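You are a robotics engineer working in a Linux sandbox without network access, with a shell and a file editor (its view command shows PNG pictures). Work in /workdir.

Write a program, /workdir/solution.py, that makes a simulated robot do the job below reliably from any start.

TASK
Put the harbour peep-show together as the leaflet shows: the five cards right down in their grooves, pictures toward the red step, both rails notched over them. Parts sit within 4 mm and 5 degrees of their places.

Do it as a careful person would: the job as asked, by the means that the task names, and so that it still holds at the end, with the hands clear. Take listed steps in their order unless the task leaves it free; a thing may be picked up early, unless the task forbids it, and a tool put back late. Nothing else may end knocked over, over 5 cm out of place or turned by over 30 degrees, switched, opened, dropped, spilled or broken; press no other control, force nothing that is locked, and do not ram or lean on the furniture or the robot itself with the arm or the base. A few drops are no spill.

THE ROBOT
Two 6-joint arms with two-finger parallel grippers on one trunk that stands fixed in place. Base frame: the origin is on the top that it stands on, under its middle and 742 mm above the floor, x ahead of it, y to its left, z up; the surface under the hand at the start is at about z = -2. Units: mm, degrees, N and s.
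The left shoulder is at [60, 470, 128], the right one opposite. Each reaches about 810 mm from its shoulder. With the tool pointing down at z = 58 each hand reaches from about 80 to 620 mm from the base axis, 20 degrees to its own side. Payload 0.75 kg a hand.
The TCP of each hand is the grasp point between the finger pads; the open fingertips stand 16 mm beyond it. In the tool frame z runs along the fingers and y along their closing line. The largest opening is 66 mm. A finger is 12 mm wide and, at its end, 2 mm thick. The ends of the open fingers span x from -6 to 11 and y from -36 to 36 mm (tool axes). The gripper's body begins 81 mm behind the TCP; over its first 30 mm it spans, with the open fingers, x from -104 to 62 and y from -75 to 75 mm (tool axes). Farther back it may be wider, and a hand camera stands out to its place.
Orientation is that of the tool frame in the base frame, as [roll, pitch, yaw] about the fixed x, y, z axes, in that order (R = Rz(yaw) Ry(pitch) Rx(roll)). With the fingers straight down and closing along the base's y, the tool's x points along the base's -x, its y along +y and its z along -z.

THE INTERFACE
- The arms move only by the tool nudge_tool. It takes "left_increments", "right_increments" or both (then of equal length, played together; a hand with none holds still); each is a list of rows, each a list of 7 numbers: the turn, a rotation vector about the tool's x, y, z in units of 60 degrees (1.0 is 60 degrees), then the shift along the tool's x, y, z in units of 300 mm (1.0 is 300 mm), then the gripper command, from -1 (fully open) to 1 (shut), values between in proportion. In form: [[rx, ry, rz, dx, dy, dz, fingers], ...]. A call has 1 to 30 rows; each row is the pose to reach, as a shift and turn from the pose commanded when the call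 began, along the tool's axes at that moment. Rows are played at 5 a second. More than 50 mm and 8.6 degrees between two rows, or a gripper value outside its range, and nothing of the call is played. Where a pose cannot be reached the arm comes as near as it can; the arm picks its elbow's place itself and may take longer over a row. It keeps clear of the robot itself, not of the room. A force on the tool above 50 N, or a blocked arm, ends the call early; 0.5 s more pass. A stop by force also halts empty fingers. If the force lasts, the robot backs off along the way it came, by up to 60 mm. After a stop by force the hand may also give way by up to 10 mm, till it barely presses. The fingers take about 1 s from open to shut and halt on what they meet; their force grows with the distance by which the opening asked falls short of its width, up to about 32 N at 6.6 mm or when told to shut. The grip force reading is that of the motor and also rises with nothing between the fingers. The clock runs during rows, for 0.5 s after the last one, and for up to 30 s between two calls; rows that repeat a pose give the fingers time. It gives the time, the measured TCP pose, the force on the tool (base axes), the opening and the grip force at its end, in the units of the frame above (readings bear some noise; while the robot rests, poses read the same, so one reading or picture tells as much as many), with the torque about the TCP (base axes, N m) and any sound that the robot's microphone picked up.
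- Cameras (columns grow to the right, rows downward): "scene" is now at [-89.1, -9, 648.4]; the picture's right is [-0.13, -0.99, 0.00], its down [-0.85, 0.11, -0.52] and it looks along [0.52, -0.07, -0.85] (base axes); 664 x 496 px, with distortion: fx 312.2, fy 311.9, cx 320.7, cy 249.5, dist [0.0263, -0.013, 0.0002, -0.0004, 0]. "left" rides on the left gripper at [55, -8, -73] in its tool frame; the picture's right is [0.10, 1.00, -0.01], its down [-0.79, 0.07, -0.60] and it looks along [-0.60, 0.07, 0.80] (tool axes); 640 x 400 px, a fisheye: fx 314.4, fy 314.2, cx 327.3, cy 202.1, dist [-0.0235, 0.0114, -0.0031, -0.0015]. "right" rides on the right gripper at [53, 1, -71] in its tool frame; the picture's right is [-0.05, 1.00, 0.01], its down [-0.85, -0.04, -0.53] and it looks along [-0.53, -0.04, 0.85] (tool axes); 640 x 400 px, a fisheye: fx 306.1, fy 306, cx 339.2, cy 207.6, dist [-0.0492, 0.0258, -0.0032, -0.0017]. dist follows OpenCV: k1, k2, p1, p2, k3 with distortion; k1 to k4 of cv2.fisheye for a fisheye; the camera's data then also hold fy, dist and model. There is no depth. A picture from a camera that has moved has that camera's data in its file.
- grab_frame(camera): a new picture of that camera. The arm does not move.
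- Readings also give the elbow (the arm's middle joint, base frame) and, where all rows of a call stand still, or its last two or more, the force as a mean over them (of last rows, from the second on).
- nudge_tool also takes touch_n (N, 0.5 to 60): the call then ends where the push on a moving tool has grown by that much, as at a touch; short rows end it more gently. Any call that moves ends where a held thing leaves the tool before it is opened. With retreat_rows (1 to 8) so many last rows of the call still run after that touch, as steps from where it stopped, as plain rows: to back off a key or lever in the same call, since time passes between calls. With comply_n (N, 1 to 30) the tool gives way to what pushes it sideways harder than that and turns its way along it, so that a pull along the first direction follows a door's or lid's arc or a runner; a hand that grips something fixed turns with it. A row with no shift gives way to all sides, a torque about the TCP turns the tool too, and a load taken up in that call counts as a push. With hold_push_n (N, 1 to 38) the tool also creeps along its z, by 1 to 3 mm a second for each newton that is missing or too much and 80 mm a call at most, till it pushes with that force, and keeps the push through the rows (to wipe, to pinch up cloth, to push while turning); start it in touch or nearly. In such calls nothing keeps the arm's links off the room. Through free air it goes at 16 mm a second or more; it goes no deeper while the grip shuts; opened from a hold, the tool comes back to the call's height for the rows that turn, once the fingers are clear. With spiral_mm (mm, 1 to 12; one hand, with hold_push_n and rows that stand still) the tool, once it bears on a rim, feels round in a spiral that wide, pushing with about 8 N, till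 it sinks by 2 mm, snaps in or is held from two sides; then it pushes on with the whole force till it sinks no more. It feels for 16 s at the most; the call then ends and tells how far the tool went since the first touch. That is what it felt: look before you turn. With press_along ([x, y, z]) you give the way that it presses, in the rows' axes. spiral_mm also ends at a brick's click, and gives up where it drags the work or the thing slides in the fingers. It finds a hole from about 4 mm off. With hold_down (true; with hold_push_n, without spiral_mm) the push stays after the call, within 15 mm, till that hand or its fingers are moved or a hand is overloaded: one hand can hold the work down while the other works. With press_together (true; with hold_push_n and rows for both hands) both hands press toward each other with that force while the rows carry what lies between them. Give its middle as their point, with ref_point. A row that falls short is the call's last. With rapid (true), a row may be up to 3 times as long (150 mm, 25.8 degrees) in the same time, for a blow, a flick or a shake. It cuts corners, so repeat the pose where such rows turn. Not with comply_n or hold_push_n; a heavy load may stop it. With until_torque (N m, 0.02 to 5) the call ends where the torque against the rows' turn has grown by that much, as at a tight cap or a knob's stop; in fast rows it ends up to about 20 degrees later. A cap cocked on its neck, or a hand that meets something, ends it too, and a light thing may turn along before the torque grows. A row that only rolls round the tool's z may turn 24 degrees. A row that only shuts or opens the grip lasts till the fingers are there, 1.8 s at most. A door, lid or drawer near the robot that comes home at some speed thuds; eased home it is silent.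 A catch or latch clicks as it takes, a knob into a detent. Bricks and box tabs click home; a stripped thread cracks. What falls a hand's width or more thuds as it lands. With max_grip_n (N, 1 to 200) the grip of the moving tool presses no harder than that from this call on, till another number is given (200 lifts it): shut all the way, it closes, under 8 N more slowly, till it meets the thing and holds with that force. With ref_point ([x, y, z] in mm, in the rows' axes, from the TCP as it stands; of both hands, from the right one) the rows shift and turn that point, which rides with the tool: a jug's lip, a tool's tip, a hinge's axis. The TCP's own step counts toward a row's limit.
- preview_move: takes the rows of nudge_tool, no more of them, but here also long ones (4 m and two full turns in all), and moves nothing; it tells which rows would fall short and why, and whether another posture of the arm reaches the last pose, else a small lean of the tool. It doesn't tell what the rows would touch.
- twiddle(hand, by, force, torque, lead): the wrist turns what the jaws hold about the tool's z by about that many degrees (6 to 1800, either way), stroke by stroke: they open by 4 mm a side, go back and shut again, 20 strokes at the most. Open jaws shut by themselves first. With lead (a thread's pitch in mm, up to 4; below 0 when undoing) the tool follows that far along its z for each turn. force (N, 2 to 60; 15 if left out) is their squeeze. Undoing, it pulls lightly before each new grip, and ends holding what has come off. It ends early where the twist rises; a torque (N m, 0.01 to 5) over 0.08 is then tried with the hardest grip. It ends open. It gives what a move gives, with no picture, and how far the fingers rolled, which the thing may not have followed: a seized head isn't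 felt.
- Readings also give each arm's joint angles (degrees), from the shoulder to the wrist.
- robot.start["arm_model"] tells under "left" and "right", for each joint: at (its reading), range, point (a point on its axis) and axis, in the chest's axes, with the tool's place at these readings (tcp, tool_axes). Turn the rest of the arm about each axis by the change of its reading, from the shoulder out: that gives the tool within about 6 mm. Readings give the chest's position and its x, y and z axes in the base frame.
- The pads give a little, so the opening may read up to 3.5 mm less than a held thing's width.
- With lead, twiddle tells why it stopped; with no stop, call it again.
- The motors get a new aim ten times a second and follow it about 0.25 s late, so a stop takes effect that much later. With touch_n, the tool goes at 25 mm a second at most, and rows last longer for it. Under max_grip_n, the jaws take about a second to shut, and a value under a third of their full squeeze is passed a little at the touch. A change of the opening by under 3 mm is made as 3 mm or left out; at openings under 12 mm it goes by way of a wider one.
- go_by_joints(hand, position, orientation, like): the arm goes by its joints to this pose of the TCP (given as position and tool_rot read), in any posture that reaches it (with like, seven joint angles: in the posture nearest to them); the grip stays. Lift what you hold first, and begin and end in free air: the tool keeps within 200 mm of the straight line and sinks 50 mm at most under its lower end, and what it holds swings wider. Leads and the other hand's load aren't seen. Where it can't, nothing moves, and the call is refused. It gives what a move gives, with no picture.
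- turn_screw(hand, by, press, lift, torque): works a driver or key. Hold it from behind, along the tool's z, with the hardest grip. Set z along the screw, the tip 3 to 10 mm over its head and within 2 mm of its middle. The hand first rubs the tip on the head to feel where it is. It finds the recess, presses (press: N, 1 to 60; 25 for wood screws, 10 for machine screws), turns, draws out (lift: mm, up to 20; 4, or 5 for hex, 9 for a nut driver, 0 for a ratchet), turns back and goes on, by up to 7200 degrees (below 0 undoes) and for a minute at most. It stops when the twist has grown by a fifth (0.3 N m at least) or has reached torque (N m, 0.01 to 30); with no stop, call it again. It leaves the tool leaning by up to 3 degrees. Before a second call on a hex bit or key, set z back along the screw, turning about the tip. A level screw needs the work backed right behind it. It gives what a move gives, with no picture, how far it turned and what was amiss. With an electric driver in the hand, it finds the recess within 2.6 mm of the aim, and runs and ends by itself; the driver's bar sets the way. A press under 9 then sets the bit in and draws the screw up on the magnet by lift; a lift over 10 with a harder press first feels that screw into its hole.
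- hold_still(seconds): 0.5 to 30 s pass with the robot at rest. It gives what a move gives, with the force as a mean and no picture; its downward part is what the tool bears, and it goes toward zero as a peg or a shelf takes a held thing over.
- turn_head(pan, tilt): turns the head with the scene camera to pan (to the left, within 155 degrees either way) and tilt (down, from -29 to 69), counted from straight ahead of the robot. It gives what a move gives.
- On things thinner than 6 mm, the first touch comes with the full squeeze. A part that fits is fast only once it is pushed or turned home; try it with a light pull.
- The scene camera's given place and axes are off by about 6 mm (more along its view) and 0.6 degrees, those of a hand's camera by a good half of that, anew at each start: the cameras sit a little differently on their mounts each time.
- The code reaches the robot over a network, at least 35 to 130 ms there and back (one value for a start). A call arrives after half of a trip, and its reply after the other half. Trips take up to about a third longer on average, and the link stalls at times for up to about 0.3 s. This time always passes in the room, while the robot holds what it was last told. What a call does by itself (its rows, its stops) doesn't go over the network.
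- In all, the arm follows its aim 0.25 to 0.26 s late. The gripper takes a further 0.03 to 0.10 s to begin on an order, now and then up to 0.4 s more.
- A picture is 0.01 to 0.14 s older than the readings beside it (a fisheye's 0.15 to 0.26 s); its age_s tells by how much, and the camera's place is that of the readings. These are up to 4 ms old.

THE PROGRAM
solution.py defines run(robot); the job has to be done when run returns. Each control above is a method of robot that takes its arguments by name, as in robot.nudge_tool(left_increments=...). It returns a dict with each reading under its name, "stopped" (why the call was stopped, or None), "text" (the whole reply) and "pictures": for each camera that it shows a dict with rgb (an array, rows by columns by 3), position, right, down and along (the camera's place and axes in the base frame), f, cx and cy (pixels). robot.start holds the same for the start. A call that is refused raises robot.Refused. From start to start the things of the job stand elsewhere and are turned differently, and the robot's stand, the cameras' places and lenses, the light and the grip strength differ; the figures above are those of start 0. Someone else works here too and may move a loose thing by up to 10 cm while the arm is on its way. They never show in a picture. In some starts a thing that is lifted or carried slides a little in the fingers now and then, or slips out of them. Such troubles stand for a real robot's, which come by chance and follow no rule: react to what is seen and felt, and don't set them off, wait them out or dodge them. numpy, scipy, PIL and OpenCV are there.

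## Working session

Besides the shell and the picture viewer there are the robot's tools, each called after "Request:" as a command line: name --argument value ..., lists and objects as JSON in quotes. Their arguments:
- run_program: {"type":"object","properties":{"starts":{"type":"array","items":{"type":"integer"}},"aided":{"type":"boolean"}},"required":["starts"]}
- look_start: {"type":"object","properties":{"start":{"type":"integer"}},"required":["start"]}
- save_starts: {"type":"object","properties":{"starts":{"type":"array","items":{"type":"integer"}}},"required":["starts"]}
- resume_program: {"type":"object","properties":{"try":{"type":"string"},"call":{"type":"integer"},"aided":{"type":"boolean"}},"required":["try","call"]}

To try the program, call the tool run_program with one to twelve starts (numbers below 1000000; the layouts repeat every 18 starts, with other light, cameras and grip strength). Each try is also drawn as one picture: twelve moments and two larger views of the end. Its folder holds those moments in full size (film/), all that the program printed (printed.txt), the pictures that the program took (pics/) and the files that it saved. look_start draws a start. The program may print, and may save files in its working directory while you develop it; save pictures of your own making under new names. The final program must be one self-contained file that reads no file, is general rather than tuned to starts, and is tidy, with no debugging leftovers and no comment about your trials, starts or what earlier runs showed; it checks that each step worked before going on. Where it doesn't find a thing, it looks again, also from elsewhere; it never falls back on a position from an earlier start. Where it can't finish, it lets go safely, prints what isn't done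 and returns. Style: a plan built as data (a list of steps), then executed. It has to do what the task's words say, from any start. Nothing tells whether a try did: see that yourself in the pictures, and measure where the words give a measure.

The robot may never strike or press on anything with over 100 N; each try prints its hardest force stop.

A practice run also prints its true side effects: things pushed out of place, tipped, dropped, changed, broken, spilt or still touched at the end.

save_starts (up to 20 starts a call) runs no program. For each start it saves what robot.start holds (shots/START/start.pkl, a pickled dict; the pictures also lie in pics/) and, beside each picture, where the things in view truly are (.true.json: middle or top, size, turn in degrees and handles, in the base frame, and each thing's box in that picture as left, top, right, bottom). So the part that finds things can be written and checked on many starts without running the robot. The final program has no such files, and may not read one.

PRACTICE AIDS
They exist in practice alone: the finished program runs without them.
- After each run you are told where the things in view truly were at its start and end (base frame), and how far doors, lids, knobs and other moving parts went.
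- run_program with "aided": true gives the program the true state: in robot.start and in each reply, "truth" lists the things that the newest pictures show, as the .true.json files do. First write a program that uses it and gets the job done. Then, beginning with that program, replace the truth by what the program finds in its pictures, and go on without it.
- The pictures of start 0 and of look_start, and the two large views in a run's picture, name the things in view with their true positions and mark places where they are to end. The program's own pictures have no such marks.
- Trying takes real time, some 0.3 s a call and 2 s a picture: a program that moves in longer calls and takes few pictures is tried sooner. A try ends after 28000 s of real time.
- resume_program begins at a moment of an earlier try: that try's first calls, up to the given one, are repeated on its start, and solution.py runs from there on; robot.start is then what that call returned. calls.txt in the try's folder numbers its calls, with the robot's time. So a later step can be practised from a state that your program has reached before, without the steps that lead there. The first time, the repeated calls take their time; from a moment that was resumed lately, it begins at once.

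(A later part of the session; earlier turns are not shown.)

```bash
cd /workdir && cat src/e_rig.py
```

```text
# ---------------------------------------------------------------- moving and looking

DOWN = turn("y", 180)
FINGER_END = np.array([3.5, 0, 16.0])


class Trouble(Exception):
    """Something did not go as it should."""


class Rig:
    """Moves the hands to true poses in spite of the joints' friction, and takes the pictures."""

    PLAY = np.radians([0.15, 1.1, 0.38, 0.14, 0.22, 0.14])

    def __init__(self, robot):
        self.robot = robot
        self.chains = {hand: Chain(robot.start, hand) for hand in HANDS}
        self.belief = Belief(self.chains)
        self.eyes = Eyes(self.belief)
        self.read, self.opening = {}, {}
        self.note(robot.start)
        self.command, self.gap = dict(self.read), dict(self.opening)
        self.trim = {hand: np.radians([0, -0.5, 0, 0, 0, 0]) for hand in HANDS}
        self.slack = {hand: np.zeros(6) for hand in HANDS}
        for hand in HANDS:
            mount = inverse(self.read[hand]) @ Picture(robot.start["pictures"][hand]).pose
            self.belief.put(hand + " camera", hand, mount, spread(3, 0.35))
        self.mount_head(robot.start["pictures"]["scene"])

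    def mount_head(self, data):
        self.belief.put("scene camera", None, Picture(data).pose, spread((5, 5, 8), 0.6))

    def turn_head(self, pan, tilt):
        self.note(self.robot.turn_head(pan=float(pan), tilt=float(tilt)))
        self.mount_head(self.robot.grab_frame(camera="scene")["pictures"]["scene"])

    def note(self, reply):
        for hand, chain in self.chains.items():
            rotation = Rotation.from_euler("xyz", reply[hand + "_tool_rot"], degrees=True).as_matrix()
            self.read[hand], self.opening[hand] = frame(reply[hand + "_position"], rotation), reply[hand + "_opening"]
            self.belief.follow(hand, chain.solve(self.read[hand], np.radians(reply[hand + "_joint angles"])[chain.MOVING]))

    def look(self, *cameras):
        """Takes pictures and places their cameras against the board; gives those that could be placed."""
        self.eyes.shapes.update({hand: hand_shape(self.opening[hand]) for hand in HANDS})
        self.eyes.pictures = {c: Picture(self.robot.grab_frame(camera=c)["pictures"][c]) for c in cameras}
        for hand in HANDS:
            if hand in cameras and self.gap[hand] > 25:
                self.eyes.align([hand], [hand], least=0.7)
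        if not self.belief.knows("stage"):
            return []
        self.belief.loosen("stage", spread((0.3, 0.3, 0), (0, 0, 0.2)))
        self.belief.loosen("scene camera", spread(0.1, 0.02))
        return [camera for camera in cameras if self.eyes.align([camera], ["board", "stage"], least=0.5) >= 0.5]

    def path(self, hand, goal, count):
        """Poses to command along a straight line, each ahead of its place by the joints' friction."""
        chain, offsets = self.chains[hand], self.belief.offsets[hand]
        goal = goal @ inverse(self.belief.local[hand])
        first, last = self.belief.joints[hand] + offsets, chain.posture(goal)
        start, joints, poses = chain.forward(first)[0], first, []
        for share in 0.5 - 0.5 * np.cos(np.pi * np.arange(1, count + 1) / count):
            pose, guess = between(start, goal, share), first + share * (last - first)
            if abs(last - first).max() > 0.7:
                pose[:3, :3] = chain.forward(guess)[0][:3, :3]
            before, joints = joints, chain.solve(pose, guess) if chain.stretch(pose) < 598 else guess
            self.slack[hand] = np.clip(self.slack[hand] + (joints - before) / np.radians(0.04), -1, 1)
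            poses.append(chain.forward(joints - offsets + self.trim[hand] + self.PLAY * self.slack[hand])[0])
        return poses, joints - offsets

    def play(self, paths):
        """Commands these poses, row by row and both hands together."""
        rows = [{hand: self.command[hand] for hand in paths}]
        for poses in zip(*paths.values()):
            last, row = rows[-1], dict(zip(paths, poses))
            parts = 1 + int(max((np.array(apart(last[hand], row[hand])) / (48, 8.2)).max() for hand in paths))
            rows += [{hand: between(last[hand], row[hand], (i + 1) / parts) for hand in paths} for i in range(parts)]
        for begin in range(1, len(rows), 20):
            increments = {}
            for hand in paths:
                steps = [inverse(self.command[hand]) @ row[hand] for row in rows[begin:begin + 20]]
                fingers = np.clip(1 - self.gap[hand] / 33, -1, 1)
                increments[hand + "_increments"] = [
                    np.r_[np.degrees(vector_of(step)) / 60, step[:3, 3] / 300, fingers].tolist() for step in steps]
            reply = self.robot.nudge_tool(**increments)
            self.command.update(rows[begin:begin + 20][-1])
            self.note(reply)
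            if reply["stopped"] or "short by" in reply["text"]:
                for hand in paths:
                    self.command[hand] = self.chains[hand].forward(self.belief.joints[hand] + self.trim[hand])[0]
                raise Trouble(f"a move ended early ({reply['stopped'] or 'out of reach'})")

    def move(self, goals, pace=40.0, free=True):
        """Takes each hand straight to its goal, by at most `pace` mm a row. What a move through free air
        misses is allowed for from then on."""
        count = 2
        for hand, goal in goals.items():
            mm, degrees = apart(self.belief.pose(hand), goal)
            swing = np.degrees(abs(self.chains[hand].posture(goal) - self.belief.joints[hand] - self.belief.offsets[hand]))
            count = max(count, int(1.6 * max(mm, 5.5 * degrees, 4 * swing.max()) / pace) + 2)
        paths = {hand: self.path(hand, goal, count) for hand, goal in goals.items()}
        self.play({hand: poses + poses[-1:] for hand, (poses, _) in paths.items()})
        if free:
            for hand, (_, joints) in paths.items():
                self.trim[hand] += 0.8 * np.clip(joints - self.belief.joints[hand], -0.06, 0.06)

    def grip(self, hand, gap):
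        self.gap[hand] = gap
        self.play({hand: [self.command[hand]] * 3})

    def aloft(self, hand, pose, height=20.0):
        """The pose, raised till the fingers and their load are so far above the finished peep-show, and leant
        toward the shoulder as far as it takes to reach it."""
        belief, part = self.belief, self.belief.load(hand)
        points = carry(belief.local[part], belief.scale * SHAPES[part].corners) if part else [FINGER_END]
        height += belief.scale * (RAIL_SEATS["left"].pose[2, 3] + RAIL_TOP)
        height += belief.pose("board")[2, 3] if belief.knows("board") else BOARD_DEPTH
        axis = unit(np.cross((0, 0, 1), self.chains[hand].shoulder - pose[:3, 3]))
        for lean in np.radians(range(0, 65, 5)):
            leant = frame(pose[:3, 3], rotation_of(axis * lean) @ pose[:3, :3])
            leant = raised(leant, height - carry(leant, points)[:, 2].min())
            if self.chains[hand].strain(leant) < 3:
                return leant
        raise Trouble(f"a place is out of the {hand} hand's reach")

    def lookout(self, hand, y=0.0):
        """Where a hand waits, with its camera on the stage."""
        pose = self.belief.pose("stage", (GROOVES[2], y, 0)) @ turn("z", -65 * SIDE[hand])
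        return self.aloft(hand, pose @ frame((-210, 0, 0)) @ turn("y", -25) @ DOWN, 35)

    def stand_back(self):
        """Takes both hands to their lookouts, and opens those that are empty."""
        self.gap.update({hand: 66 for hand in HANDS if not self.belief.load(hand)})
        self.move({hand: self.lookout(hand) for hand in HANDS})
```

```bash
cd /workdir && cat src/h_job.py src/i_plan.py src/z_debug.py
```

```text
# ---------------------------------------------------------------- handling the parts

class Job:
    """The steps of the plan. Each starts from what is known now, so that it can be tried again."""

    def __init__(self, robot):
        self.rig = Rig(robot)
        self.belief, self.scout = self.rig.belief, Scout(self.rig)
        self.order = None

    def goal(self, part, seat):
        pose = self.belief.pose(part)
        return min(self.belief.goals(part, seat), key=lambda goal: apart(goal, pose)[1])

    def miss(self, part, seat):
        """How far the two ends of the part's lower edge are from their places."""
        ends = np.array([(0, -66, 0), (0, 66, 0)])
        return carry(inverse(self.goal(part, seat)) @ self.belief.pose(part), ends) - ends

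    def seated(self, part, seat):
        at_rest = self.belief.knows(part) and self.belief.parent[part] not in HANDS
        return at_rest and abs(self.miss(part, seat)).max() < 2.5

    def watch(self, part, cameras=CAMERAS):
        self.rig.look(*cameras)
        if not self.scout.track(part, cameras):
            if self.belief.parent[part] not in HANDS:
                self.belief.forget(part)
            raise Trouble(f"the {part} is not where it was")

    def take(self, part, hand, grip):
        """Closes in on a part under the cameras' eyes, and shuts the fingers on it."""
        rig, belief = self.rig, self.belief
        for distance in (60, 30):
            for _ in range(3):
                goal = belief.pose(part) @ grip.pose
                rig.move({hand: goal @ frame((0, 0, -distance))})
                self.watch(part, (hand, "scene") if belief.parent[part] not in HANDS else CAMERAS)
                if max(apart(goal, belief.pose(part) @ grip.pose)) < 6:
                    break
        rig.move({hand: belief.pose(part) @ grip.pose}, pace=15, free=False)
        rig.grip(hand, 0)
        if not max(grip.width - 4, 0.7) < rig.opening[hand] < grip.width + 3:
            rig.grip(hand, grip.gap)
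            raise Trouble(f"the fingers missed the {part}")
        self.clamp(part, hand)

    def clamp(self, part, hand):
        """Notes that the part now sits flat and midway between the pads."""
        belief = self.belief
        local = inverse(belief.pose(hand)) @ belief.pose(part)
        axis = abs(local[1, :3]).argmax()
        local = frame(rotation=rotation_of(np.cross(local[:3, axis] * np.sign(local[1, axis]), (0, 1, 0)))) @ local
        local[1, 3] -= carry(local, belief.scale * SHAPES[part].middle)[1]
        belief.put(part, hand, local, spread(0, 0))
        belief.loosen(part, spread((1, 0.7, 1), (0.7, 1, 0.7)), belief.pose(hand))

    def pick(self, part, seat):
        rig, belief = self.rig, self.belief
        hand, grip, pose = Planner(rig, part, seat).pick()
        rig.gap.update({hand: grip.gap, OTHER[hand]: 66})
        rig.move({hand: rig.aloft(hand, pose @ grip.pose @ frame((0, 0, -60)), 30),
                  OTHER[hand]: rig.lookout(OTHER[hand], seat.pose[1, 3])})
        self.take(part, hand, grip)
        self.lift(hand)

    def lift(self, hand):
        """Draws the hand straight up, and on till it is above everything."""
        rig, belief = self.rig, self.belief
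        if rig.aloft(hand, belief.pose(hand))[2, 3] > belief.pose(hand)[2, 3] + 5:
            rig.move({hand: raised(belief.pose(hand), 40)}, pace=20, free=False)
        if rig.aloft(hand, belief.pose(hand))[2, 3] > belief.pose(hand)[2, 3] + 5:
            rig.move({hand: rig.aloft(hand, belief.pose(hand))})

    def pass_on(self, part, seat):
        """Gives the part to the other hand, which takes it by other faces."""
        rig, belief = self.rig, self.belief
        giver, hold, back = belief.parent[part], inverse(belief.local[part]), frame((0, 0, -80))
        taker, grip, meeting = Planner(rig, part, seat).handover()
        rig.gap[taker] = grip.gap
        rig.move({taker: frame((0, 40 * SIDE[taker], 0)) @ meeting @ grip.pose @ back,
                  giver: frame((0, 40 * SIDE[giver], 0)) @ meeting @ hold @ back})
        rig.move({giver: meeting @ hold})
        self.watch(part)
        self.take(part, taker, grip)
        rig.grip(giver, rig.opening[giver] + 20)
        rig.move({giver: belief.pose(giver) @ back}, pace=25, free=False)
        rig.move({giver: frame((0, 80 * SIDE[giver], 0)) @ belief.pose(giver)})

    def bring(self, part, seat, offset, **how):
        """Takes the held part to so far from its seat."""
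        goal = self.goal(part, seat) @ frame(offset) @ inverse(self.belief.local[part])
        self.rig.move({self.belief.parent[part]: goal}, **how)

    def lower(self, part, seat, end, aside=(0, 0)):
        """Lowers the part by short steps to this height, or till it stays behind; gives its higher end's height."""
        start = max(self.miss(part, seat)[:, 2].mean(), end)
        for height in np.linspace(start, end, int((start - end) / 4) + 2)[1:]:
            self.bring(part, seat, (*aside, height), pace=8, free=False)
            if self.miss(part, seat)[:, 2].mean() > height + 3.5:
                break
        self.watch(part)
        return self.miss(part, seat)[:, 2].max()

    def insert(self, part, seat):
        """Lines the held part up over its seat, and eases it home."""
        rig, belief = self.rig, self.belief
        hand, depth = belief.parent[part], belief.scale * seat.depth
        rig.gap[OTHER[hand]] = 66
        end = Planner(rig, part, seat).seating(hand, inverse(belief.local[part]))[1]
        rig.move({hand: rig.aloft(hand, end), OTHER[hand]: rig.lookout(OTHER[hand], np.clip(seat.pose[1, 3], -55, 55))})
        self.bring(part, seat, (0, 0, depth + 20), pace=25)
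        self.watch(part)
        for height, tolerance in ((9, 0.7), (5, 0.8), (4, 0.9), (3, 1.2), (6, 1.2), (3, 1.6)):
            self.bring(part, seat, (0, 0, depth + height), pace=8)
            self.watch(part)
            if abs(self.miss(part, seat)[:, :2]).max() < tolerance:
                break
        else:
            raise Trouble(f"the {part} does not line up with its seat")
        if self.lower(part, seat, depth - 8) > depth - 3:
            raise Trouble(f"the {part} caught on the rim of its seat")
        if not any(self.lower(part, seat, -seat.press, aside) < 1.8
                   for aside in ((0, 0), (1.5, 0), (-1.5, 0), (0, 1.5), (0, -1.5))):
            raise Trouble(f"the {part} does not go right down")

    def release(self, part, seat):
        rig, belief = self.rig, self.belief
        hand = belief.parent[part]
        belief.hang(part, seat.owner)
        rig.grip(hand, release_gap(part))
        rig.move({hand: raised(belief.pose(hand), 50)}, pace=20, free=False)
        self.watch(part)
        rig.stand_back()

    def fit(self, part, seat):
        """Gets a part into its seat from wherever it is."""
        belief = self.belief
        if not belief.knows(part):
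            self.scout.locate(part)
        if self.seated(part, seat):
            return
        if belief.parent[part] not in HANDS:
            self.pick(part, seat)
        for _ in range(3 * (part in RAILS)):
            if Planner(self.rig, part, seat).seating(belief.parent[part], inverse(belief.local[part]))[0] < HANDOVER:
                break
            self.pass_on(part, seat)
        self.insert(part, seat)
        self.release(part, seat)
        if not self.seated(part, seat):
            raise Trouble(f"the {part} did not stay in its seat")

    # ------------------------------------------------------------ the steps

    def find_stage(self):
        self.scout.find_stage()

    def find_cards(self):
        self.rig.look(*CAMERAS)
        for card in CARDS:
            self.scout.locate(card, fresh=False)

    def read_leaflet(self):
        self.order = self.scout.read_leaflet()

    def fit_card(self, number):
        self.fit(self.order[number], GROOVE_SEATS[number])

    def review(self, parts):
        """Looks at these parts anew."""
        cameras = self.rig.look(*CAMERAS)
        lost = [part for part in parts if not (self.belief.knows(part) and self.scout.track(part, cameras))]
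        for part in lost:
            if self.belief.parent.get(part) not in HANDS:
                self.scout.locate(part)

    def find_rails(self):
        for rail in RAILS:
            if not self.belief.knows(rail):
                self.scout.locate(rail)

    def fit_rail(self, side):
        """Uses the rail that is already there or in hand, or else the one that is easier to bring."""
        belief, seat = self.belief, RAIL_SEATS[side]
        self.find_rails()
        free = [rail for rail in RAILS if not self.seated(rail, RAIL_SEATS[OTHER[side]])]
        self.fit(max(free, key=lambda rail: belief.pose(rail)[2, 3] + 20 * belief.pose(rail)[2, 2]), seat)

    def check_rails(self):
        self.review(RAILS)
        for side in RAIL_SEATS:
            self.fit_rail(side)

    # ------------------------------------------------------------ after a mishap

    def recover(self):
        """Takes the hands clear, and makes sure of what they hold and of where the stage is."""
        rig, belief = self.rig, self.belief
        for hand in HANDS:
            if belief.load(hand) and rig.opening[hand] < 0.7:
                belief.forget(belief.load(hand))
            if not belief.load(hand) and rig.gap[hand] == 0:
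                rig.grip(hand, rig.opening[hand] + 14)
            self.lift(hand)
        if belief.knows("stage"):
            rig.stand_back()
            if len(rig.look(*CAMERAS)) < 2:
                self.find_stage()

    def put_away(self):
        """Leaves nothing in the hands: a card goes into a holder, a rail onto the board."""
        rig, belief = self.rig, self.belief
        for hand, side in SIDE.items():
            part = belief.load(hand)
            if part in CARDS:
                seats = [seat for seat in HOLDER_SEATS if self.scout.vacant([belief.place(seat)])]
                self.fit(part, max(seats, key=lambda seat: side * seat.pose[1, 3]))
            elif part in RAILS:
                pose = belief.pose("board", (106, 210 * side, 0)) @ turn("z", -90 * side) @ DOWN
                lowest = carry(pose @ belief.local[part], belief.scale * SHAPES[part].corners)[:, 2].min()
                rig.move({hand: rig.aloft(hand, pose)})
                rig.move({hand: raised(pose, pose[2, 3] - lowest + 1)}, pace=15, free=False)
                belief.forget(part)
                rig.grip(hand, rig.opening[hand] + 14)
                self.lift(hand)
# ---------------------------------------------------------------- the plan

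Step = namedtuple("Step", "text action arguments", defaults=[()])
ATTEMPTS = 5
PLAN = [
    Step("find the stage", Job.find_stage),
    Step("find the cards", Job.find_cards),
    Step("read the leaflet", Job.read_leaflet),
    *(Step(f"put card {number + 1} into its groove", Job.fit_card, (number,)) for number in range(len(CARDS))),
    Step("find the rails", Job.find_rails),
    Step("notch the right rail over the cards", Job.fit_rail, ("right",)),
    Step("notch the left rail over the cards", Job.fit_rail, ("left",)),
    Step("check that both rails still sit", Job.check_rails),
]


def attempt(job, step, times):
    """Tries a step till it works, and takes the hands clear after each failure; tells whether it worked."""
    mishaps = (Trouble, job.rig.robot.Refused)
    for _ in range(times):
        try:
            step.action(job, *step.arguments)
            return True
        except mishaps as trouble:
            print(f"Could not {step.text}: {trouble}.")
        try:
            job.recover()
        except mishaps as trouble:
            print(f"Could not take the hands clear: {trouble}.")
    return False


def run(robot):
    job = Job(robot)
    for number, step in enumerate(PLAN):
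        if not attempt(job, step, ATTEMPTS):
            attempt(job, Step("put down what is held", Job.put_away), 2)
            print("Not done: " + "; ".join(left.text for left in PLAN[number:]) + ".")
            return
    print("The peep-show is together.")


# ================================================================ development only
import pickle, traceback, time
np.set_printoptions(precision=2, suppress=True, linewidth=220)
_LOG, _LOOKS, _N = [], [], [0]
def _six(T): return np.r_[T[:3, 3], np.degrees(vector_of(T))].round(1)
def _say(*a): _LOG.append(' '.join(str(x) for x in a))
def _wrap(cls, name):
    def deco(f):
        old = getattr(cls, name); setattr(cls, name, lambda self, *a, **k: f(old, self, *a, **k))
    return deco
@_wrap(Rig, 'note')
def _(old, s, r):
    s.last = r; old(s, r)
    extra = [l for l in r['text'].split('\n') if any(w in l.lower() for w in ('sound', 'heard', 'thud', 'short', 'stop', 'slip', 'clear'))]
    if r['stopped'] or extra: _say('   !!', r['t'], r['stopped'], extra)
@_wrap(Rig, 'move')
def _(old, s, goals, **k):
    s._free = k.get('free', True)
    try: old(s, goals, **k)
    finally:
        s._free = None
        for h, g in goals.items():
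            p = s.belief.pose(h)
            _say(f"  mv t{s.last['t']:.0f}", h[0], g[:3, 3].round(0), 'err', (p - g)[:3, 3].round(1), np.degrees(vector_of(p @ inverse(g))).round(1), 'F', s.last[h + '_wrist_force'], 'o', s.opening[h], 'trim', np.degrees(s.trim[h]).round(1), k or '')
@_wrap(Rig, 'grip')
def _(old, s, h, g):
    p = s.belief.pose(h); old(s, h, g); _say('  grip', h, g, '->', s.opening[h], s.last[h + '_grip_force'], _six(inverse(p) @ s.belief.pose(h)))
@_wrap(Picture, '__init__')
def _(old, s, d):
    old(s, d); s.data = dict(d, rgb=cv2.imencode('.png', np.asarray(d['rgb']))[1])
@_wrap(Rig, 'look')
def _(old, s, *c):
    _say(' LOOK', len(_LOOKS), c); before = vars(s.belief.copy()); before.pop('chains')
    try: return old(s, *c)
    finally: _LOOKS.append(dict(belief=before, opening=dict(s.opening), gap=dict(s.gap), pics={k: p.data for k, p in s.eyes.pictures.items()}))
@_wrap(Eyes, 'align')
def _(old, s, cams, names, **k):
    n = names[-1]; ref = cams[0] + ' camera' if n in HANDS + ('stage',) else s.belief.parent[n]
    a = inverse(s.belief.pose(ref)) @ s.belief.pose(n); r = old(s, cams, names, **k)
    d = _six(inverse(a) @ inverse(s.belief.pose(ref)) @ s.belief.pose(n))
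    if n in HANDS + ('stage',): _LOG[-1] += f' | {cams[0][0]}:{n[0]} {r:.2f} {np.linalg.norm(d[:3]):.1f}'
    else: _say('   al', n, f'{r:.2f}', d)
    return r
@_wrap(Job, 'insert')
def _(old, s, part, seat):
    s._seat = (part, seat); _say('INSERT', part); old(s, part, seat)
@_wrap(Job, 'release')
def _(old, s, part, seat):
    old(s, part, seat); print(part[:3], *abs(s.miss(part, seat)).max(0).round(1), end='; ')
@_wrap(Job, 'watch')
def _(old, s, part, *a):
    old(s, part, *a)
    if getattr(s, '_seat', [0])[0] == part: _say('   miss', part, s.miss(*s._seat).round(1).tolist())
@_wrap(Planner, 'choose')
def _(old, s, *a):
    r = old(s, *a); _say('CHOOSE', s.part, r[0], _six(r[1].pose), np.round(r[1][1:], 1), _six(r[2])); return r
_co = card_order
def card_order(inks):
    r = _co(inks); _say('LEAFLET', r, np.round(inks, 2).tolist())
    if r[0] != ['yellow', 'green', 'red', 'blue', 'purple'] or r[1] < .12: print('LEAFLET', r)
    return r
_MOVES = []
@_wrap(Rig, 'play')
def _(old, s, paths):
    q0 = {h: s.belief.joints[h].copy() for h in paths}
    old(s, paths)
    for h in paths:
        q = s.belief.joints[h]
        _MOVES.append(dict(h=h, q0=q0[h], q=q.copy(), cmd=s.chains[h].solve(s.command[h], q), trim=s.trim[h].copy(), slack=s.slack[h].copy(), n=len(paths[h]), t=s.last['t'], F=s.last[h + '_wrist_force'], load=s.belief.load(h), free=getattr(s, '_free', None)))
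_print = print
def print(*a, **k): _print(*a, **k); _say('PRINT', *a)
_run = run
def run(robot):
    t = time.process_time()
    try: _run(robot)
    except Exception: print(traceback.format_exc()[-700:]); _say(traceback.format_exc())
    print('cpu', round(time.process_time() - t), 'looks', len(_LOOKS))
    open('log.txt', 'w').write('\n'.join(_LOG) + '\n')
    pickle.dump(dict(start={k: v for k, v in robot.start.items() if k != 'pictures'}, looks=_LOOKS, moves=_MOVES), open('looks.pkl', 'wb'))
```

```bash
cd /workdir && cat src/c_belief.py src/d_vision.py
```

```text
# ---------------------------------------------------------------- kinematics

class Chain:
    """One arm's six joints; angles are in radians."""

    MOVING = [0, 1, 3, 4, 5, 6]

    def __init__(self, start, hand):
        model = start["arm_model"][hand]
        chest = frame(start["chest position"], np.array(start["chest axes"]).T)
        self.rest = np.radians(model["at"])[self.MOVING]
        self.limits = np.radians(model["range"])[self.MOVING]
        self.points = carry(chest, model["point"])[self.MOVING]
        self.axes = unit(np.array(model["axis"])[self.MOVING] @ chest[:3, :3].T)
        self.tool = chest @ frame(model["tcp"], np.array(model["tool_axes"]).T)
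        self.tool[:3, :3] = rotation_of(vector_of(self.tool))
        self.shoulder = self.points[1]
        self.wrist = carry(inverse(self.tool), self.points[4])

    def forward(self, joints):
        """The tool's pose, and the twist in base axes that each joint gives it."""
        pose, points, axes = np.eye(4), [], []
        for point, axis, angle in zip(self.points, self.axes, joints - self.rest):
            points.append(carry(pose, point))
            axes.append(pose[:3, :3] @ axis)
            rotation = rotation_of(axis * angle)
            pose = pose @ frame(point - rotation @ point, rotation)
        return pose @ self.tool, np.hstack([np.cross(points, axes), axes]).T

    def stretch(self, pose):
        return np.linalg.norm(carry(pose, self.wrist) - self.shoulder)

    def solve(self, goal, joints):
        """The joints that come nearest to a pose, found from those given."""
        lever = np.array([1, 1, 1, 200, 200, 200])
        for _ in range(30):
            pose, twists = self.forward(joints)
            step = inverse(pose) @ goal
            error, slopes = lever * np.r_[step[:3, 3], vector_of(step)], lever[:, None] * (adjoint(inverse(pose)) @ twists)
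            if abs(error).max() < 1e-3:
                break
            joints = joints + np.linalg.solve(slopes.T @ slopes + (100 + error @ error) * np.eye(6), slopes.T @ error)
        return joints

    def posture(self, goal):
        """The joints for a pose, with the elbow up and the wrist not flipped."""
        now, then = (carry(pose, self.wrist) - self.shoulder for pose in (self.tool, goal))
        swing = np.angle(complex(*then[:2]) / complex(*now[:2])) * self.axes[0, 2]
        joints = np.r_[self.rest[0] + swing, np.radians([10, 75, 0, 90, 0])]
        pose, twists = self.forward(joints)
        joints[5] = vector_of(goal @ inverse(pose)) @ twists[3:, 5]
        return (self.solve(goal, joints) + np.pi) % (2 * np.pi) - np.pi

    def strain(self, goal):
        """How awkward a pose is for the arm: below 1 if easy, 100 or more if it can't be taken."""
        if self.stretch(goal) > 592:
            return 100.0
        joints = self.posture(goal)
        room = np.degrees(np.minimum(joints - self.limits[:, 0], self.limits[:, 1] - joints))
        if room.min() < 5 or joints[4] < np.radians(12) or max(apart(self.forward(joints)[0], goal)) > 1:
            return 100.0
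        return (max(self.stretch(goal) - 545, 0) / 30) ** 2 + (np.maximum(1 - room / 20, 0) ** 2).sum() + 0.08 * joints[5] ** 2


# ---------------------------------------------------------------- where everything is

def spread(mm, degrees):
    """Standard deviations of a shift and a turn; each is one number, or one for every axis."""
    return np.r_[np.broadcast_to(mm, 3), np.radians(np.broadcast_to(degrees, 3))]


class Belief:
    """A Kalman filter over a tree of poses: the kit and its size, the cameras, and the arms' reading errors."""

    SLOP = spread(0.9, 0.25)

    def __init__(self, chains):
        self.chains = chains
        names = [*SHAPES, "scene camera", *(hand + part for hand in HANDS for part in ("", " arm", " camera"))]
        self.slots = {name: slice(1 + 6 * i, 7 + 6 * i) for i, name in enumerate(names)}
        self.cov = np.zeros((1 + 6 * len(names),) * 2)
        self.scale, self.cov[0, 0] = 0.95, 0.03 ** 2
        self.parent, self.local, self.joints, self.offsets = {}, {}, {}, {}
        for hand in HANDS:
            slot = self.slots[hand + " arm"]
            self.joints[hand], self.offsets[hand] = chains[hand].rest, np.zeros(6)
            self.cov[slot, slot] = np.diag(np.radians([1.0, 1.2, 1.2, 2.2, 2.2, 2.2]) ** 2)
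            self.put(hand, None, np.eye(4), self.SLOP)

    def copy(self):
        twin = copy.copy(self)
        twin.__dict__.update({key: copy.copy(value) for key, value in vars(self).items()})
        return twin

    def become(self, other):
        vars(self).update(vars(other.copy()))

    def knows(self, name):
        return name in self.local

    def forget(self, name):
        self.local.pop(name, None)
        self.parent.pop(name, None)

    def load(self, hand):
        """The part that a hand holds, if any."""
        return next((part for part in CARDS + RAILS if self.parent.get(part) == hand), None)

    def size(self, name):
        return self.scale if name in SHAPES else 1.0

    def motion(self, name):
        """A thing's pose, and its twist in base axes for a change of each unknown."""
        if name is None:
            return np.eye(4), np.zeros((6, len(self.cov)))
        pose, twists = self.motion(self.parent[name])
        if name in HANDS:
            pose, twists[:, self.slots[name + " arm"]] = self.chains[name].forward(self.joints[name] + self.offsets[name])
        pose = pose @ self.local[name]
        twists[:, self.slots[name]] = adjoint(pose)
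        return pose, twists

    def pose(self, name, at=(0, 0, 0)):
        """The pose of a thing, or of a point of its shape."""
        return self.motion(name)[0] @ frame(self.size(name) * np.array(at))

    def place(self, seat):
        return self.pose(seat.owner) @ scaled(seat.pose, self.scale)

    def goals(self, part, seat):
        """The poses in which a part sits right; a rail fits either way round."""
        return [self.place(seat) @ turn("z", way) for way in ((0, 180) if part in RAILS else (0,))]

    def relative(self, name, viewer):
        """A thing's pose as a viewer sees it, and its apparent twist in its own axes."""
        (pose, twists), (eye, eye_twists) = self.motion(name), self.motion(viewer)
        twists = adjoint(inverse(pose)) @ (twists - eye_twists)
        if name in SHAPES:
            twists[:3, 0] += carry(inverse(pose), eye[:3, 3]) / self.scale
        return inverse(eye) @ pose, twists

    def rewrite(self, name, rows):
        mapping = np.eye(len(self.cov))
        mapping[self.slots[name]] = rows
        self.cov = mapping @ self.cov @ mapping.T

    def put(self, name, parent, local, doubt, about=(0, 0, 0)):
        """Sets a thing down anew, at a pose in its parent's proportions."""
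        self.parent[name], self.local[name] = parent, scaled(local, self.size(parent))
        rows = np.zeros((6, len(self.cov)))
        if parent in SHAPES:
            rows[:3, 0] = local[:3, 3] @ local[:3, :3]
        self.rewrite(name, rows)
        self.loosen(name, doubt, self.pose(name, about))

    def hang(self, name, parent):
        """From now on the thing moves with this parent."""
        (pose, twists), (base, base_twists) = self.motion(name), self.motion(parent)
        self.parent[name], self.local[name] = parent, inverse(base) @ pose
        self.rewrite(name, adjoint(inverse(pose)) @ (twists - base_twists))

    def loosen(self, name, doubt, about=None):
        """The thing may have moved by so much, along and round the axes of the given pose."""
        root = np.diag(doubt) if about is None else adjoint(inverse(self.pose(name)) @ about) * doubt
        self.cov[self.slots[name], self.slots[name]] += root @ root.T

    def follow(self, hand, joints):
        """Takes new joint readings; what was known of the arm's passing error fades as it moves."""
        kept = np.exp(-0.01 - np.linalg.norm(joints - self.joints[hand]) / 0.6)
        self.joints[hand], self.local[hand] = joints, between(np.eye(4), self.local[hand], kept)
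        self.rewrite(hand, kept * np.eye(len(self.cov))[self.slots[hand]])
        self.loosen(hand, self.SLOP * np.sqrt(1 - kept ** 2))

    def root(self):
        values, vectors = np.linalg.eigh(self.cov)
        return vectors * np.sqrt(np.maximum(values, 0))

    def shift(self, change):
        self.scale += change[0]
        for hand in HANDS:
            self.offsets[hand] = self.offsets[hand] + change[self.slots[hand + " arm"]]
        for name, local in self.local.items():
            step = change[self.slots[name]]
            self.local[name] = local @ frame(step[:3], rotation_of(step[3:]))
# ---------------------------------------------------------------- matching shapes to pictures

class Outline:
    """The points on a thing's edges that should show in a picture, with the colours on either side."""

    def __init__(self, eyes, camera, name):
        self.name, self.viewer, self.picture = name, camera + " camera", eyes.pictures[camera]
        shape, size = eyes.shapes[name], eyes.belief.size(name)
        pose = eyes.belief.relative(name, self.viewer)[0]
        places = carry(pose, size * shape.points)
        index = np.nonzero(self.picture.shows(self.picture.project(places)))[0]
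        places = places[index]
        pixels = self.picture.project(places)
        along = self.picture.project(places + shape.tangents[index] @ pose[:3, :3].T) - pixels
        normals = unit(along)[:, ::-1] * (-1, 1)
        probes = pixels[:, None] + normals[:, None] * np.array([[-1.3], [-0.05], [0.05], [1.3]])
        depth, material, colour = eyes.expect(camera, probes)
        distance = np.linalg.norm(places, axis=1)
        jumps = np.linalg.norm(np.diff(colour, axis=1), axis=2)
        crease, (near, far) = material[:, 0] == material[:, 3], np.sort(depth[:, 1:3], 1).T
        plain = (jumps[:, [0, 2]] < 18) | (~crease & (far > near + 5))[:, None] & (depth[:, 1:3] == near[:, None])
        good = (far > distance - 0.6) & (jumps[:, 1] > 20) & plain.all(1)
        good &= (material != MATERIALS.index("vague")).all(1)
        good &= np.linalg.norm(along, axis=1) * distance > 0.25 * self.picture.focal[0]
        if name not in HANDS:
            good &= (material != MATERIALS.index("robot")).all(1) & (read(self.picture.black, probes).min(1) < 0.5)
        self.points, self.edges = shape.points[index[good]], shape.edges[index[good]]
        self.normals, self.zoom = normals[good], self.picture.focal[0] / distance[good]
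        self.tones, self.known = tone(colour[good, ::3]), material[good, ::3, None] > 0
        self.leeway, self.worth = np.where(crease[good], 0, 0.5), np.where(crease[good], 0.3, 1)
        if name in HANDS:
            self.known = material[good, ::3, None] == MATERIALS.index("robot")
        self.targets = self.found = None

    def likeness(self, image, pixels, gap, chosen=slice(None)):
        """How well the picture at these pixels shows each point's edge, from 0 to 1."""
        sides = [read(image, pixels + sign * gap * self.normals[chosen]) for sign in (-1, 1)]
        due = [np.where(self.known[chosen, i], self.tones[chosen, i], side) for i, side in enumerate(sides)]
        seen, due = sides[1] - sides[0], due[1] - due[0]
        due[..., 0] += np.clip(2 * seen[..., 0] - due[..., 0], -self.leeway[chosen], self.leeway[chosen])
        strength, full = (np.sqrt(np.einsum("...i,...i", v, v)) + 1e-3 for v in (seen, due))
        agreement = np.maximum(np.einsum("...i,...i", seen, due) / strength / full, 0)
        return agreement ** 3 * np.minimum(strength / (0.5 * full + 0.06), 1)

    def linear(self, belief):
        """The points' pixels, how they move across their edges with the thing's twist, and that twist."""
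        pose, twists = belief.relative(self.name, self.viewer)
        points = belief.size(self.name) * self.points
        pixels = self.picture.project(carry(pose, points + 0.01 * np.eye(4)[:, None, 1:]))
        slopes = ((pixels[1:] - pixels[0]) * self.normals).sum(2).T / 0.01
        return pixels[0], np.hstack([slopes, np.cross(points, slopes)]), twists

    def match(self, belief, reach):
        """Seeks each point's edge in the picture, so many pixels to either side."""
        pixels = self.linear(belief)[0]
        steps = np.arange(-reach - 1.5, reach + 1.6, 0.5)
        lines = pixels + steps[:, None, None] * self.normals
        profile = read(self.picture.rgb, lines)
        slope = np.linalg.norm(profile[4:] - profile[:-4], axis=2)
        likeness = self.likeness(self.picture.sharp, lines[3:-3], 1.6)
        peaks = (slope[1:-1] >= slope[2:]) & (slope[1:-1] > slope[:-2]) & (slope[1:-1] > 9) & (likeness > 0.3)
        score = peaks * likeness * np.exp(-(steps[3:-3, None] / reach) ** 2)
        best, each = score.argmax(0), np.arange(len(pixels))
        before, top, after = (slope[best + i, each] for i in range(3))
        low, high = profile[best, each].sum(1), profile[best + 6, each].sum(1)
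        glare = 0.25 * (high - low) / (high + low + 1)
        offset = steps[best + 3] + np.clip(0.25 * (before - after) / np.minimum(before - 2 * top + after, -1e-6), -1, 1)
        self.targets, self.found = pixels + self.normals * (offset + glare)[:, None], score.max(0) > 0

    def misses(self, pixels):
        return np.where(self.found, ((pixels - self.targets) * self.normals).sum(1), 1e3)

    def evidence(self, belief, tolerance):
        """Normal equations in the unknowns, allowing for outliers and for errors that points share."""
        pixels, slopes, twists = self.linear(belief)
        misses = self.misses(pixels)
        weights = 1 / (1 + (misses / np.hypot(tolerance, 0.3 * self.zoom)) ** 2) ** 2
        sharing = np.bincount(self.edges, weights)[self.edges]
        weights /= 0.35 ** 2 + sharing * (0.25 ** 2 + (0.2 * self.zoom) ** 2)
        matrix, vector = slopes.T @ (slopes * weights[:, None]), slopes.T @ (weights * misses)
        damping = np.linalg.inv(np.eye(6) + matrix * spread(0.12, 0.05) ** 2)
        return twists.T @ damping @ matrix @ twists, twists.T @ damping @ vector


class Eyes:
    """Keeps the belief in line with the newest pictures."""

    def __init__(self, belief):
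        self.belief, self.pictures, self.shapes = belief, {}, dict(SHAPES)
        self.random = np.random.default_rng(0)

    def expect(self, camera, pixels):
        """Distance, material and colour that the belief predicts at these pixels."""
        belief, eye = self.belief, self.belief.pose(camera + " camera")
        rays = self.pictures[camera].rays(pixels).reshape(-1, 3) @ eye[:3, :3].T
        depth, material, up = np.full(len(rays), np.inf), np.zeros(len(rays), int), np.zeros(len(rays))
        for name, shape in self.shapes.items():
            if belief.knows(name):
                pose, size = belief.pose(name), belief.size(name)
                reach, kind, normal = shape.cast(carry(inverse(pose), eye[:3, 3]) / size, rays @ pose[:3, :3])
                nearer = reach * size < depth
                depth[nearer], material[nearer] = reach[nearer] * size, kind[nearer]
                up[nearer] = normal[nearer] @ pose[2, :3]
        colour = PALETTE[material] * (0.62 + 0.38 * np.maximum(up, 0))[:, None]
        grid = pixels.shape[:-1]
        return depth.reshape(grid), material.reshape(grid), colour.reshape(*grid, 3)

    def outlines(self, cameras, names):
        outlines = [Outline(self, camera, name) for camera in cameras for name in names]
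        return [outline for outline in outlines if len(outline.points) > 5]

    def search(self, outlines, root):
        """Tries many states that the belief allows; gives the best, in standard deviations."""
        views = [outline.linear(self.belief) for outline in outlines]
        count = sum(len(outline.points) for outline in outlines)
        swing = sum(twists.T @ slopes.T @ slopes @ twists for _, slopes, twists in views) / count
        values, modes = np.linalg.eigh(root.T @ swing @ root)
        if values.sum() < 1.0:
            return np.zeros(len(root))
        modes, widths = modes[:, values > 0.2], np.sqrt(values[values > 0.2])
        picks = [np.nonzero(self.random.random(len(outline.points)) < 240 / count)[0] for outline in outlines]

        def rate(states, soft):
            total = 0
            for outline, chosen in zip(outlines, picks):
                pose, twists = self.belief.relative(outline.name, outline.viewer)
                points = self.belief.size(outline.name) * outline.points
                middle, steps = points.mean(0), states @ (twists @ root @ modes).T
                turned = (points[chosen] - middle) @ Rotation.from_rotvec(-steps[:, 3:]).as_matrix()
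                moved = turned + (middle + steps[:, :3] + np.cross(steps[:, 3:], middle))[:, None]
                pixels = outline.picture.project(carry(pose, moved))
                image, gap = (outline.picture.soft, 3.0) if soft else (outline.picture.sharp, 1.6)
                total = total + outline.likeness(image, pixels, gap, chosen).sum(1)
            return total / sum(map(len, picks)) - 0.002 * (states ** 2).sum(1)

        trials = int(np.clip(20 * np.prod(1 + widths), 200, 4000))
        states = np.vstack([0 * widths, 1.2 * self.random.normal(size=(trials, len(widths)))])
        for radius, keep in ((2.0, 30), (1.2, 12), (0.7, 6), (0.4, 3)):
            best = states[np.argsort(-rate(states, soft=radius > 1 and widths.max() > 2.5))[:keep]]
            jitter = self.random.normal(size=(min(trials, 600) // keep, keep, len(widths)))
            states = np.vstack([best, *(best + jitter * np.minimum(radius / widths, 0.5))])
        return modes @ states[rate(states, soft=False).argmax()]

    def align(self, cameras, names, least=0.0):
        """Fits these things to the pictures. Gives the share of their edges that was found; a poor fit
        leaves the belief as it was."""
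        outlines = self.outlines(cameras, names)
        if sum(len(outline.points) for outline in outlines) < 25:
            return 0.0
        before, belief, root = self.belief.copy(), self.belief, self.belief.root()
        state = self.search(outlines, root)
        belief.shift(root @ state)
        matrix = np.eye(len(root))
        for reach, renew in ((5, True), (4, False)) * int(state.any()) + ((3, False), (3, False), (2, True)):
            outlines = self.outlines(cameras, names) if renew else outlines
            for outline in outlines:
                outline.match(belief, reach)
            for tolerance in (reach, 0.7 * reach, 0.5 * reach):
                matrix, vector = np.eye(len(root)), state.copy()
                for outline in outlines:
                    weight, pull = outline.evidence(belief, tolerance)
                    matrix += root.T @ weight @ root
                    vector += root.T @ pull
                step = -np.linalg.solve(matrix, vector)
                state += step
                belief.shift(root @ step)
        belief.cov = root @ np.linalg.solve(matrix, root.T)
        hits = sum(o.worth @ (abs(o.misses(o.linear(belief)[0])) < np.hypot(1.0, 0.4 * o.zoom)) for o in outlines)
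        share = hits / max(sum(outline.worth.sum() for outline in outlines), 20)
        if share < least:
            belief.become(before)
        return share

    def suppose(self, name, pose):
        """Takes the thing to be at this pose; one that is not known yet is taken to rest on the board."""
        if not self.belief.knows(name):
            self.belief.put(name, "board", np.eye(4), spread(0, 0))
        self.belief.local[name] = inverse(self.belief.pose(self.belief.parent[name])) @ pose

    def recognise(self, cameras, name, guesses, about, least, enough=0.88):
        """Fits one guess after another till one is good enough, and keeps the best. `about` is the place on
        the thing that their doubts refer to. Tells whether the thing was found."""
        belief = self.belief
        start = best = belief.copy()
        for guess in guesses:
            belief.become(start)
            self.suppose(name, guess.pose)
            belief.loosen(name, guess.doubt, guess.pose @ about)
            score = self.align(cameras, [name]) - guess.handicap
            if score > least:
                least, best = score, belief.copy()
            if score > enough:
                break
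        belief.become(best)
        return best is not start

    def colouring(self, cameras, name, pose):
        """How well the pictures show the thing's colours at this pose, from 0 to 1."""
        before, scores = self.belief.copy(), []
        self.suppose(name, pose)
        for camera in cameras:
            picture = self.pictures[camera]
            places = carry(self.belief.relative(name, camera + " camera")[0], self.belief.scale * self.shapes[name].filling)
            pixels = picture.project(places)
            depth, material, colour = self.expect(camera, pixels)
            seen = picture.shows(pixels) & (material > 2) & (depth > np.linalg.norm(places, axis=1) - 12)
            scores += list(alike(read(picture.sharp, pixels), colour)[seen & (read(picture.black, pixels) < 0.5)])
        self.belief.become(before)
        return np.sum(scores) / max(len(scores), 20)

    def spot(self, camera, name, rest, height, count):
        """Seeks a thing by its colours all over the work top, at any heading. `rest` is how it lies, with
        its middle at the origin, and `height` the height of that. Gives the likeliest poses."""
        picture, shape, size, cell = self.pictures[camera], self.shapes[name], self.belief.scale, 2.5
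        ground = np.dstack(np.meshgrid(np.arange(-60, 600, cell), np.arange(-480, 480, cell), height, indexing="ij"))
        pixels = picture.project(carry(inverse(self.belief.pose(camera + " camera")), ground))
        tones, known = read(picture.sharp, pixels), self.expect(camera, pixels)[1]
        span = np.arange(-50, 51) * cell / size
        rays = unit(np.dstack(np.meshgrid(span, span, -1e4, indexing="ij"))).reshape(-1, 3)
        plan = shape.cast(carry(inverse(rest), (0, 0, 1e4)), rays @ rest[:3, :3])[1].reshape(len(span), -1)
        layers = []
        for material in np.nonzero(np.bincount(plan.ravel())[2:] > 60)[0] + 2:
            inside = np.float32(plan == material)
            around = cv2.dilate(inside, np.ones((17, 17))) - cv2.dilate(inside, np.ones((11, 11)))
            new = picture.shows(pixels) & (cv2.dilate(np.uint8(known == material), np.ones((5, 5))) == 0)
            low, high = TONE_RANGES[MATERIALS[material]]
            match = np.clip(0.5 + 8 * np.minimum(tones - low, high - tones).min(2), 0, 1)
            layers.append((np.float32(new * match), inside / inside.sum() - around / around.sum()))
        headings, scores, found = np.arange(0, 360, 4), [], []
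        for heading in headings:
            spin = cv2.getRotationMatrix2D((50, 50), float(heading), 1)
            scores.append(np.mean([cv2.filter2D(image, -1, cv2.warpAffine(stencil, spin, stencil.shape))
                                   for image, stencil in layers], 0))
        headings, scores = headings[np.argmax(scores, 0)], np.max(scores, 0)
        while len(found) < count and scores.max() > 0.5:
            best = np.unravel_index(scores.argmax(), scores.shape)
            found.append(frame(ground[best]) @ turn("z", headings[best]) @ scaled(rest, size))
            scores[shape.distance(carry(inverse(found[-1]), ground) / size) < 30] = 0
        return found

    def flatten(self, camera, pose, size):
        """The picture of a rectangle round a pose in its y-z plane, at a pixel a millimetre, and what of it is in view."""
        picture = self.pictures[camera]
        up, left = np.meshgrid(*(side / 2 - np.arange(side) for side in size), indexing="ij")
        pixels = picture.project(carry(inverse(self.belief.pose(camera + " camera")) @ pose, np.dstack([0 * up, left, up])))
        return read(picture.rgb, pixels), picture.shows(pixels)

    def sheet(self, camera, guess):
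        """The pose of the white leaflet in the plane of a guess, if it is there."""
        rgb, seen = self.flatten(camera, guess, (440, 860))
        paper = seen & (rgb.min(2) > 0.68 * rgb.max(2)) & (rgb.max(2) > 0.55 * np.percentile(rgb.max(2), 90))
        rows, columns = fullest(paper - 0.4 * seen, SHEET)
        if paper[rows, columns].mean() < 0.55:
            return None
        up, left = (np.subtract(paper.shape, SHEET) / 2) - (rows.start, columns.start)
        return guess @ frame((0, left, up))

    def ink(self, camera, panel):
        """The hue of the strongest ink in one of the leaflet's pictures, against that of the paper."""
        rgb, seen = self.flatten(camera, panel, np.add(PANEL, 56))
        paper = np.percentile(rgb.reshape(-1, 3), 80, axis=0)
        pixels = rgb[fullest(seen & ((rgb / paper).min(2) < 0.75), PANEL)].reshape(-1, 3)
        strongest = pixels[np.argsort((pixels / paper).min(1))[:400]]
        return (tone(strongest).mean(0) - tone(paper))[1:]


def fullest(image, size):
    """The window of this size in which an image sums highest."""
    sums = cv2.matchTemplate(np.float32(image), np.ones(size, np.float32), cv2.TM_CCORR)
    return tuple(slice(first, first + side) for first, side in zip(np.unravel_index(sums.argmax(), sums.shape), size))


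def card_order(inks):
    """The cards that these inks stand for, and how clearly they are told apart."""
    hues = tone([COLOURS[card] for card in CARDS])[:, 1:]
    order = linear_sum_assignment(-np.array(inks) @ hues.T)[1]
    margin = min((inks[i] - inks[j]) @ unit(hues[order[i]] - hues[order[j]]) for i, j in combinations(range(5), 2))
    return [CARDS[index] for index in order], margin
```

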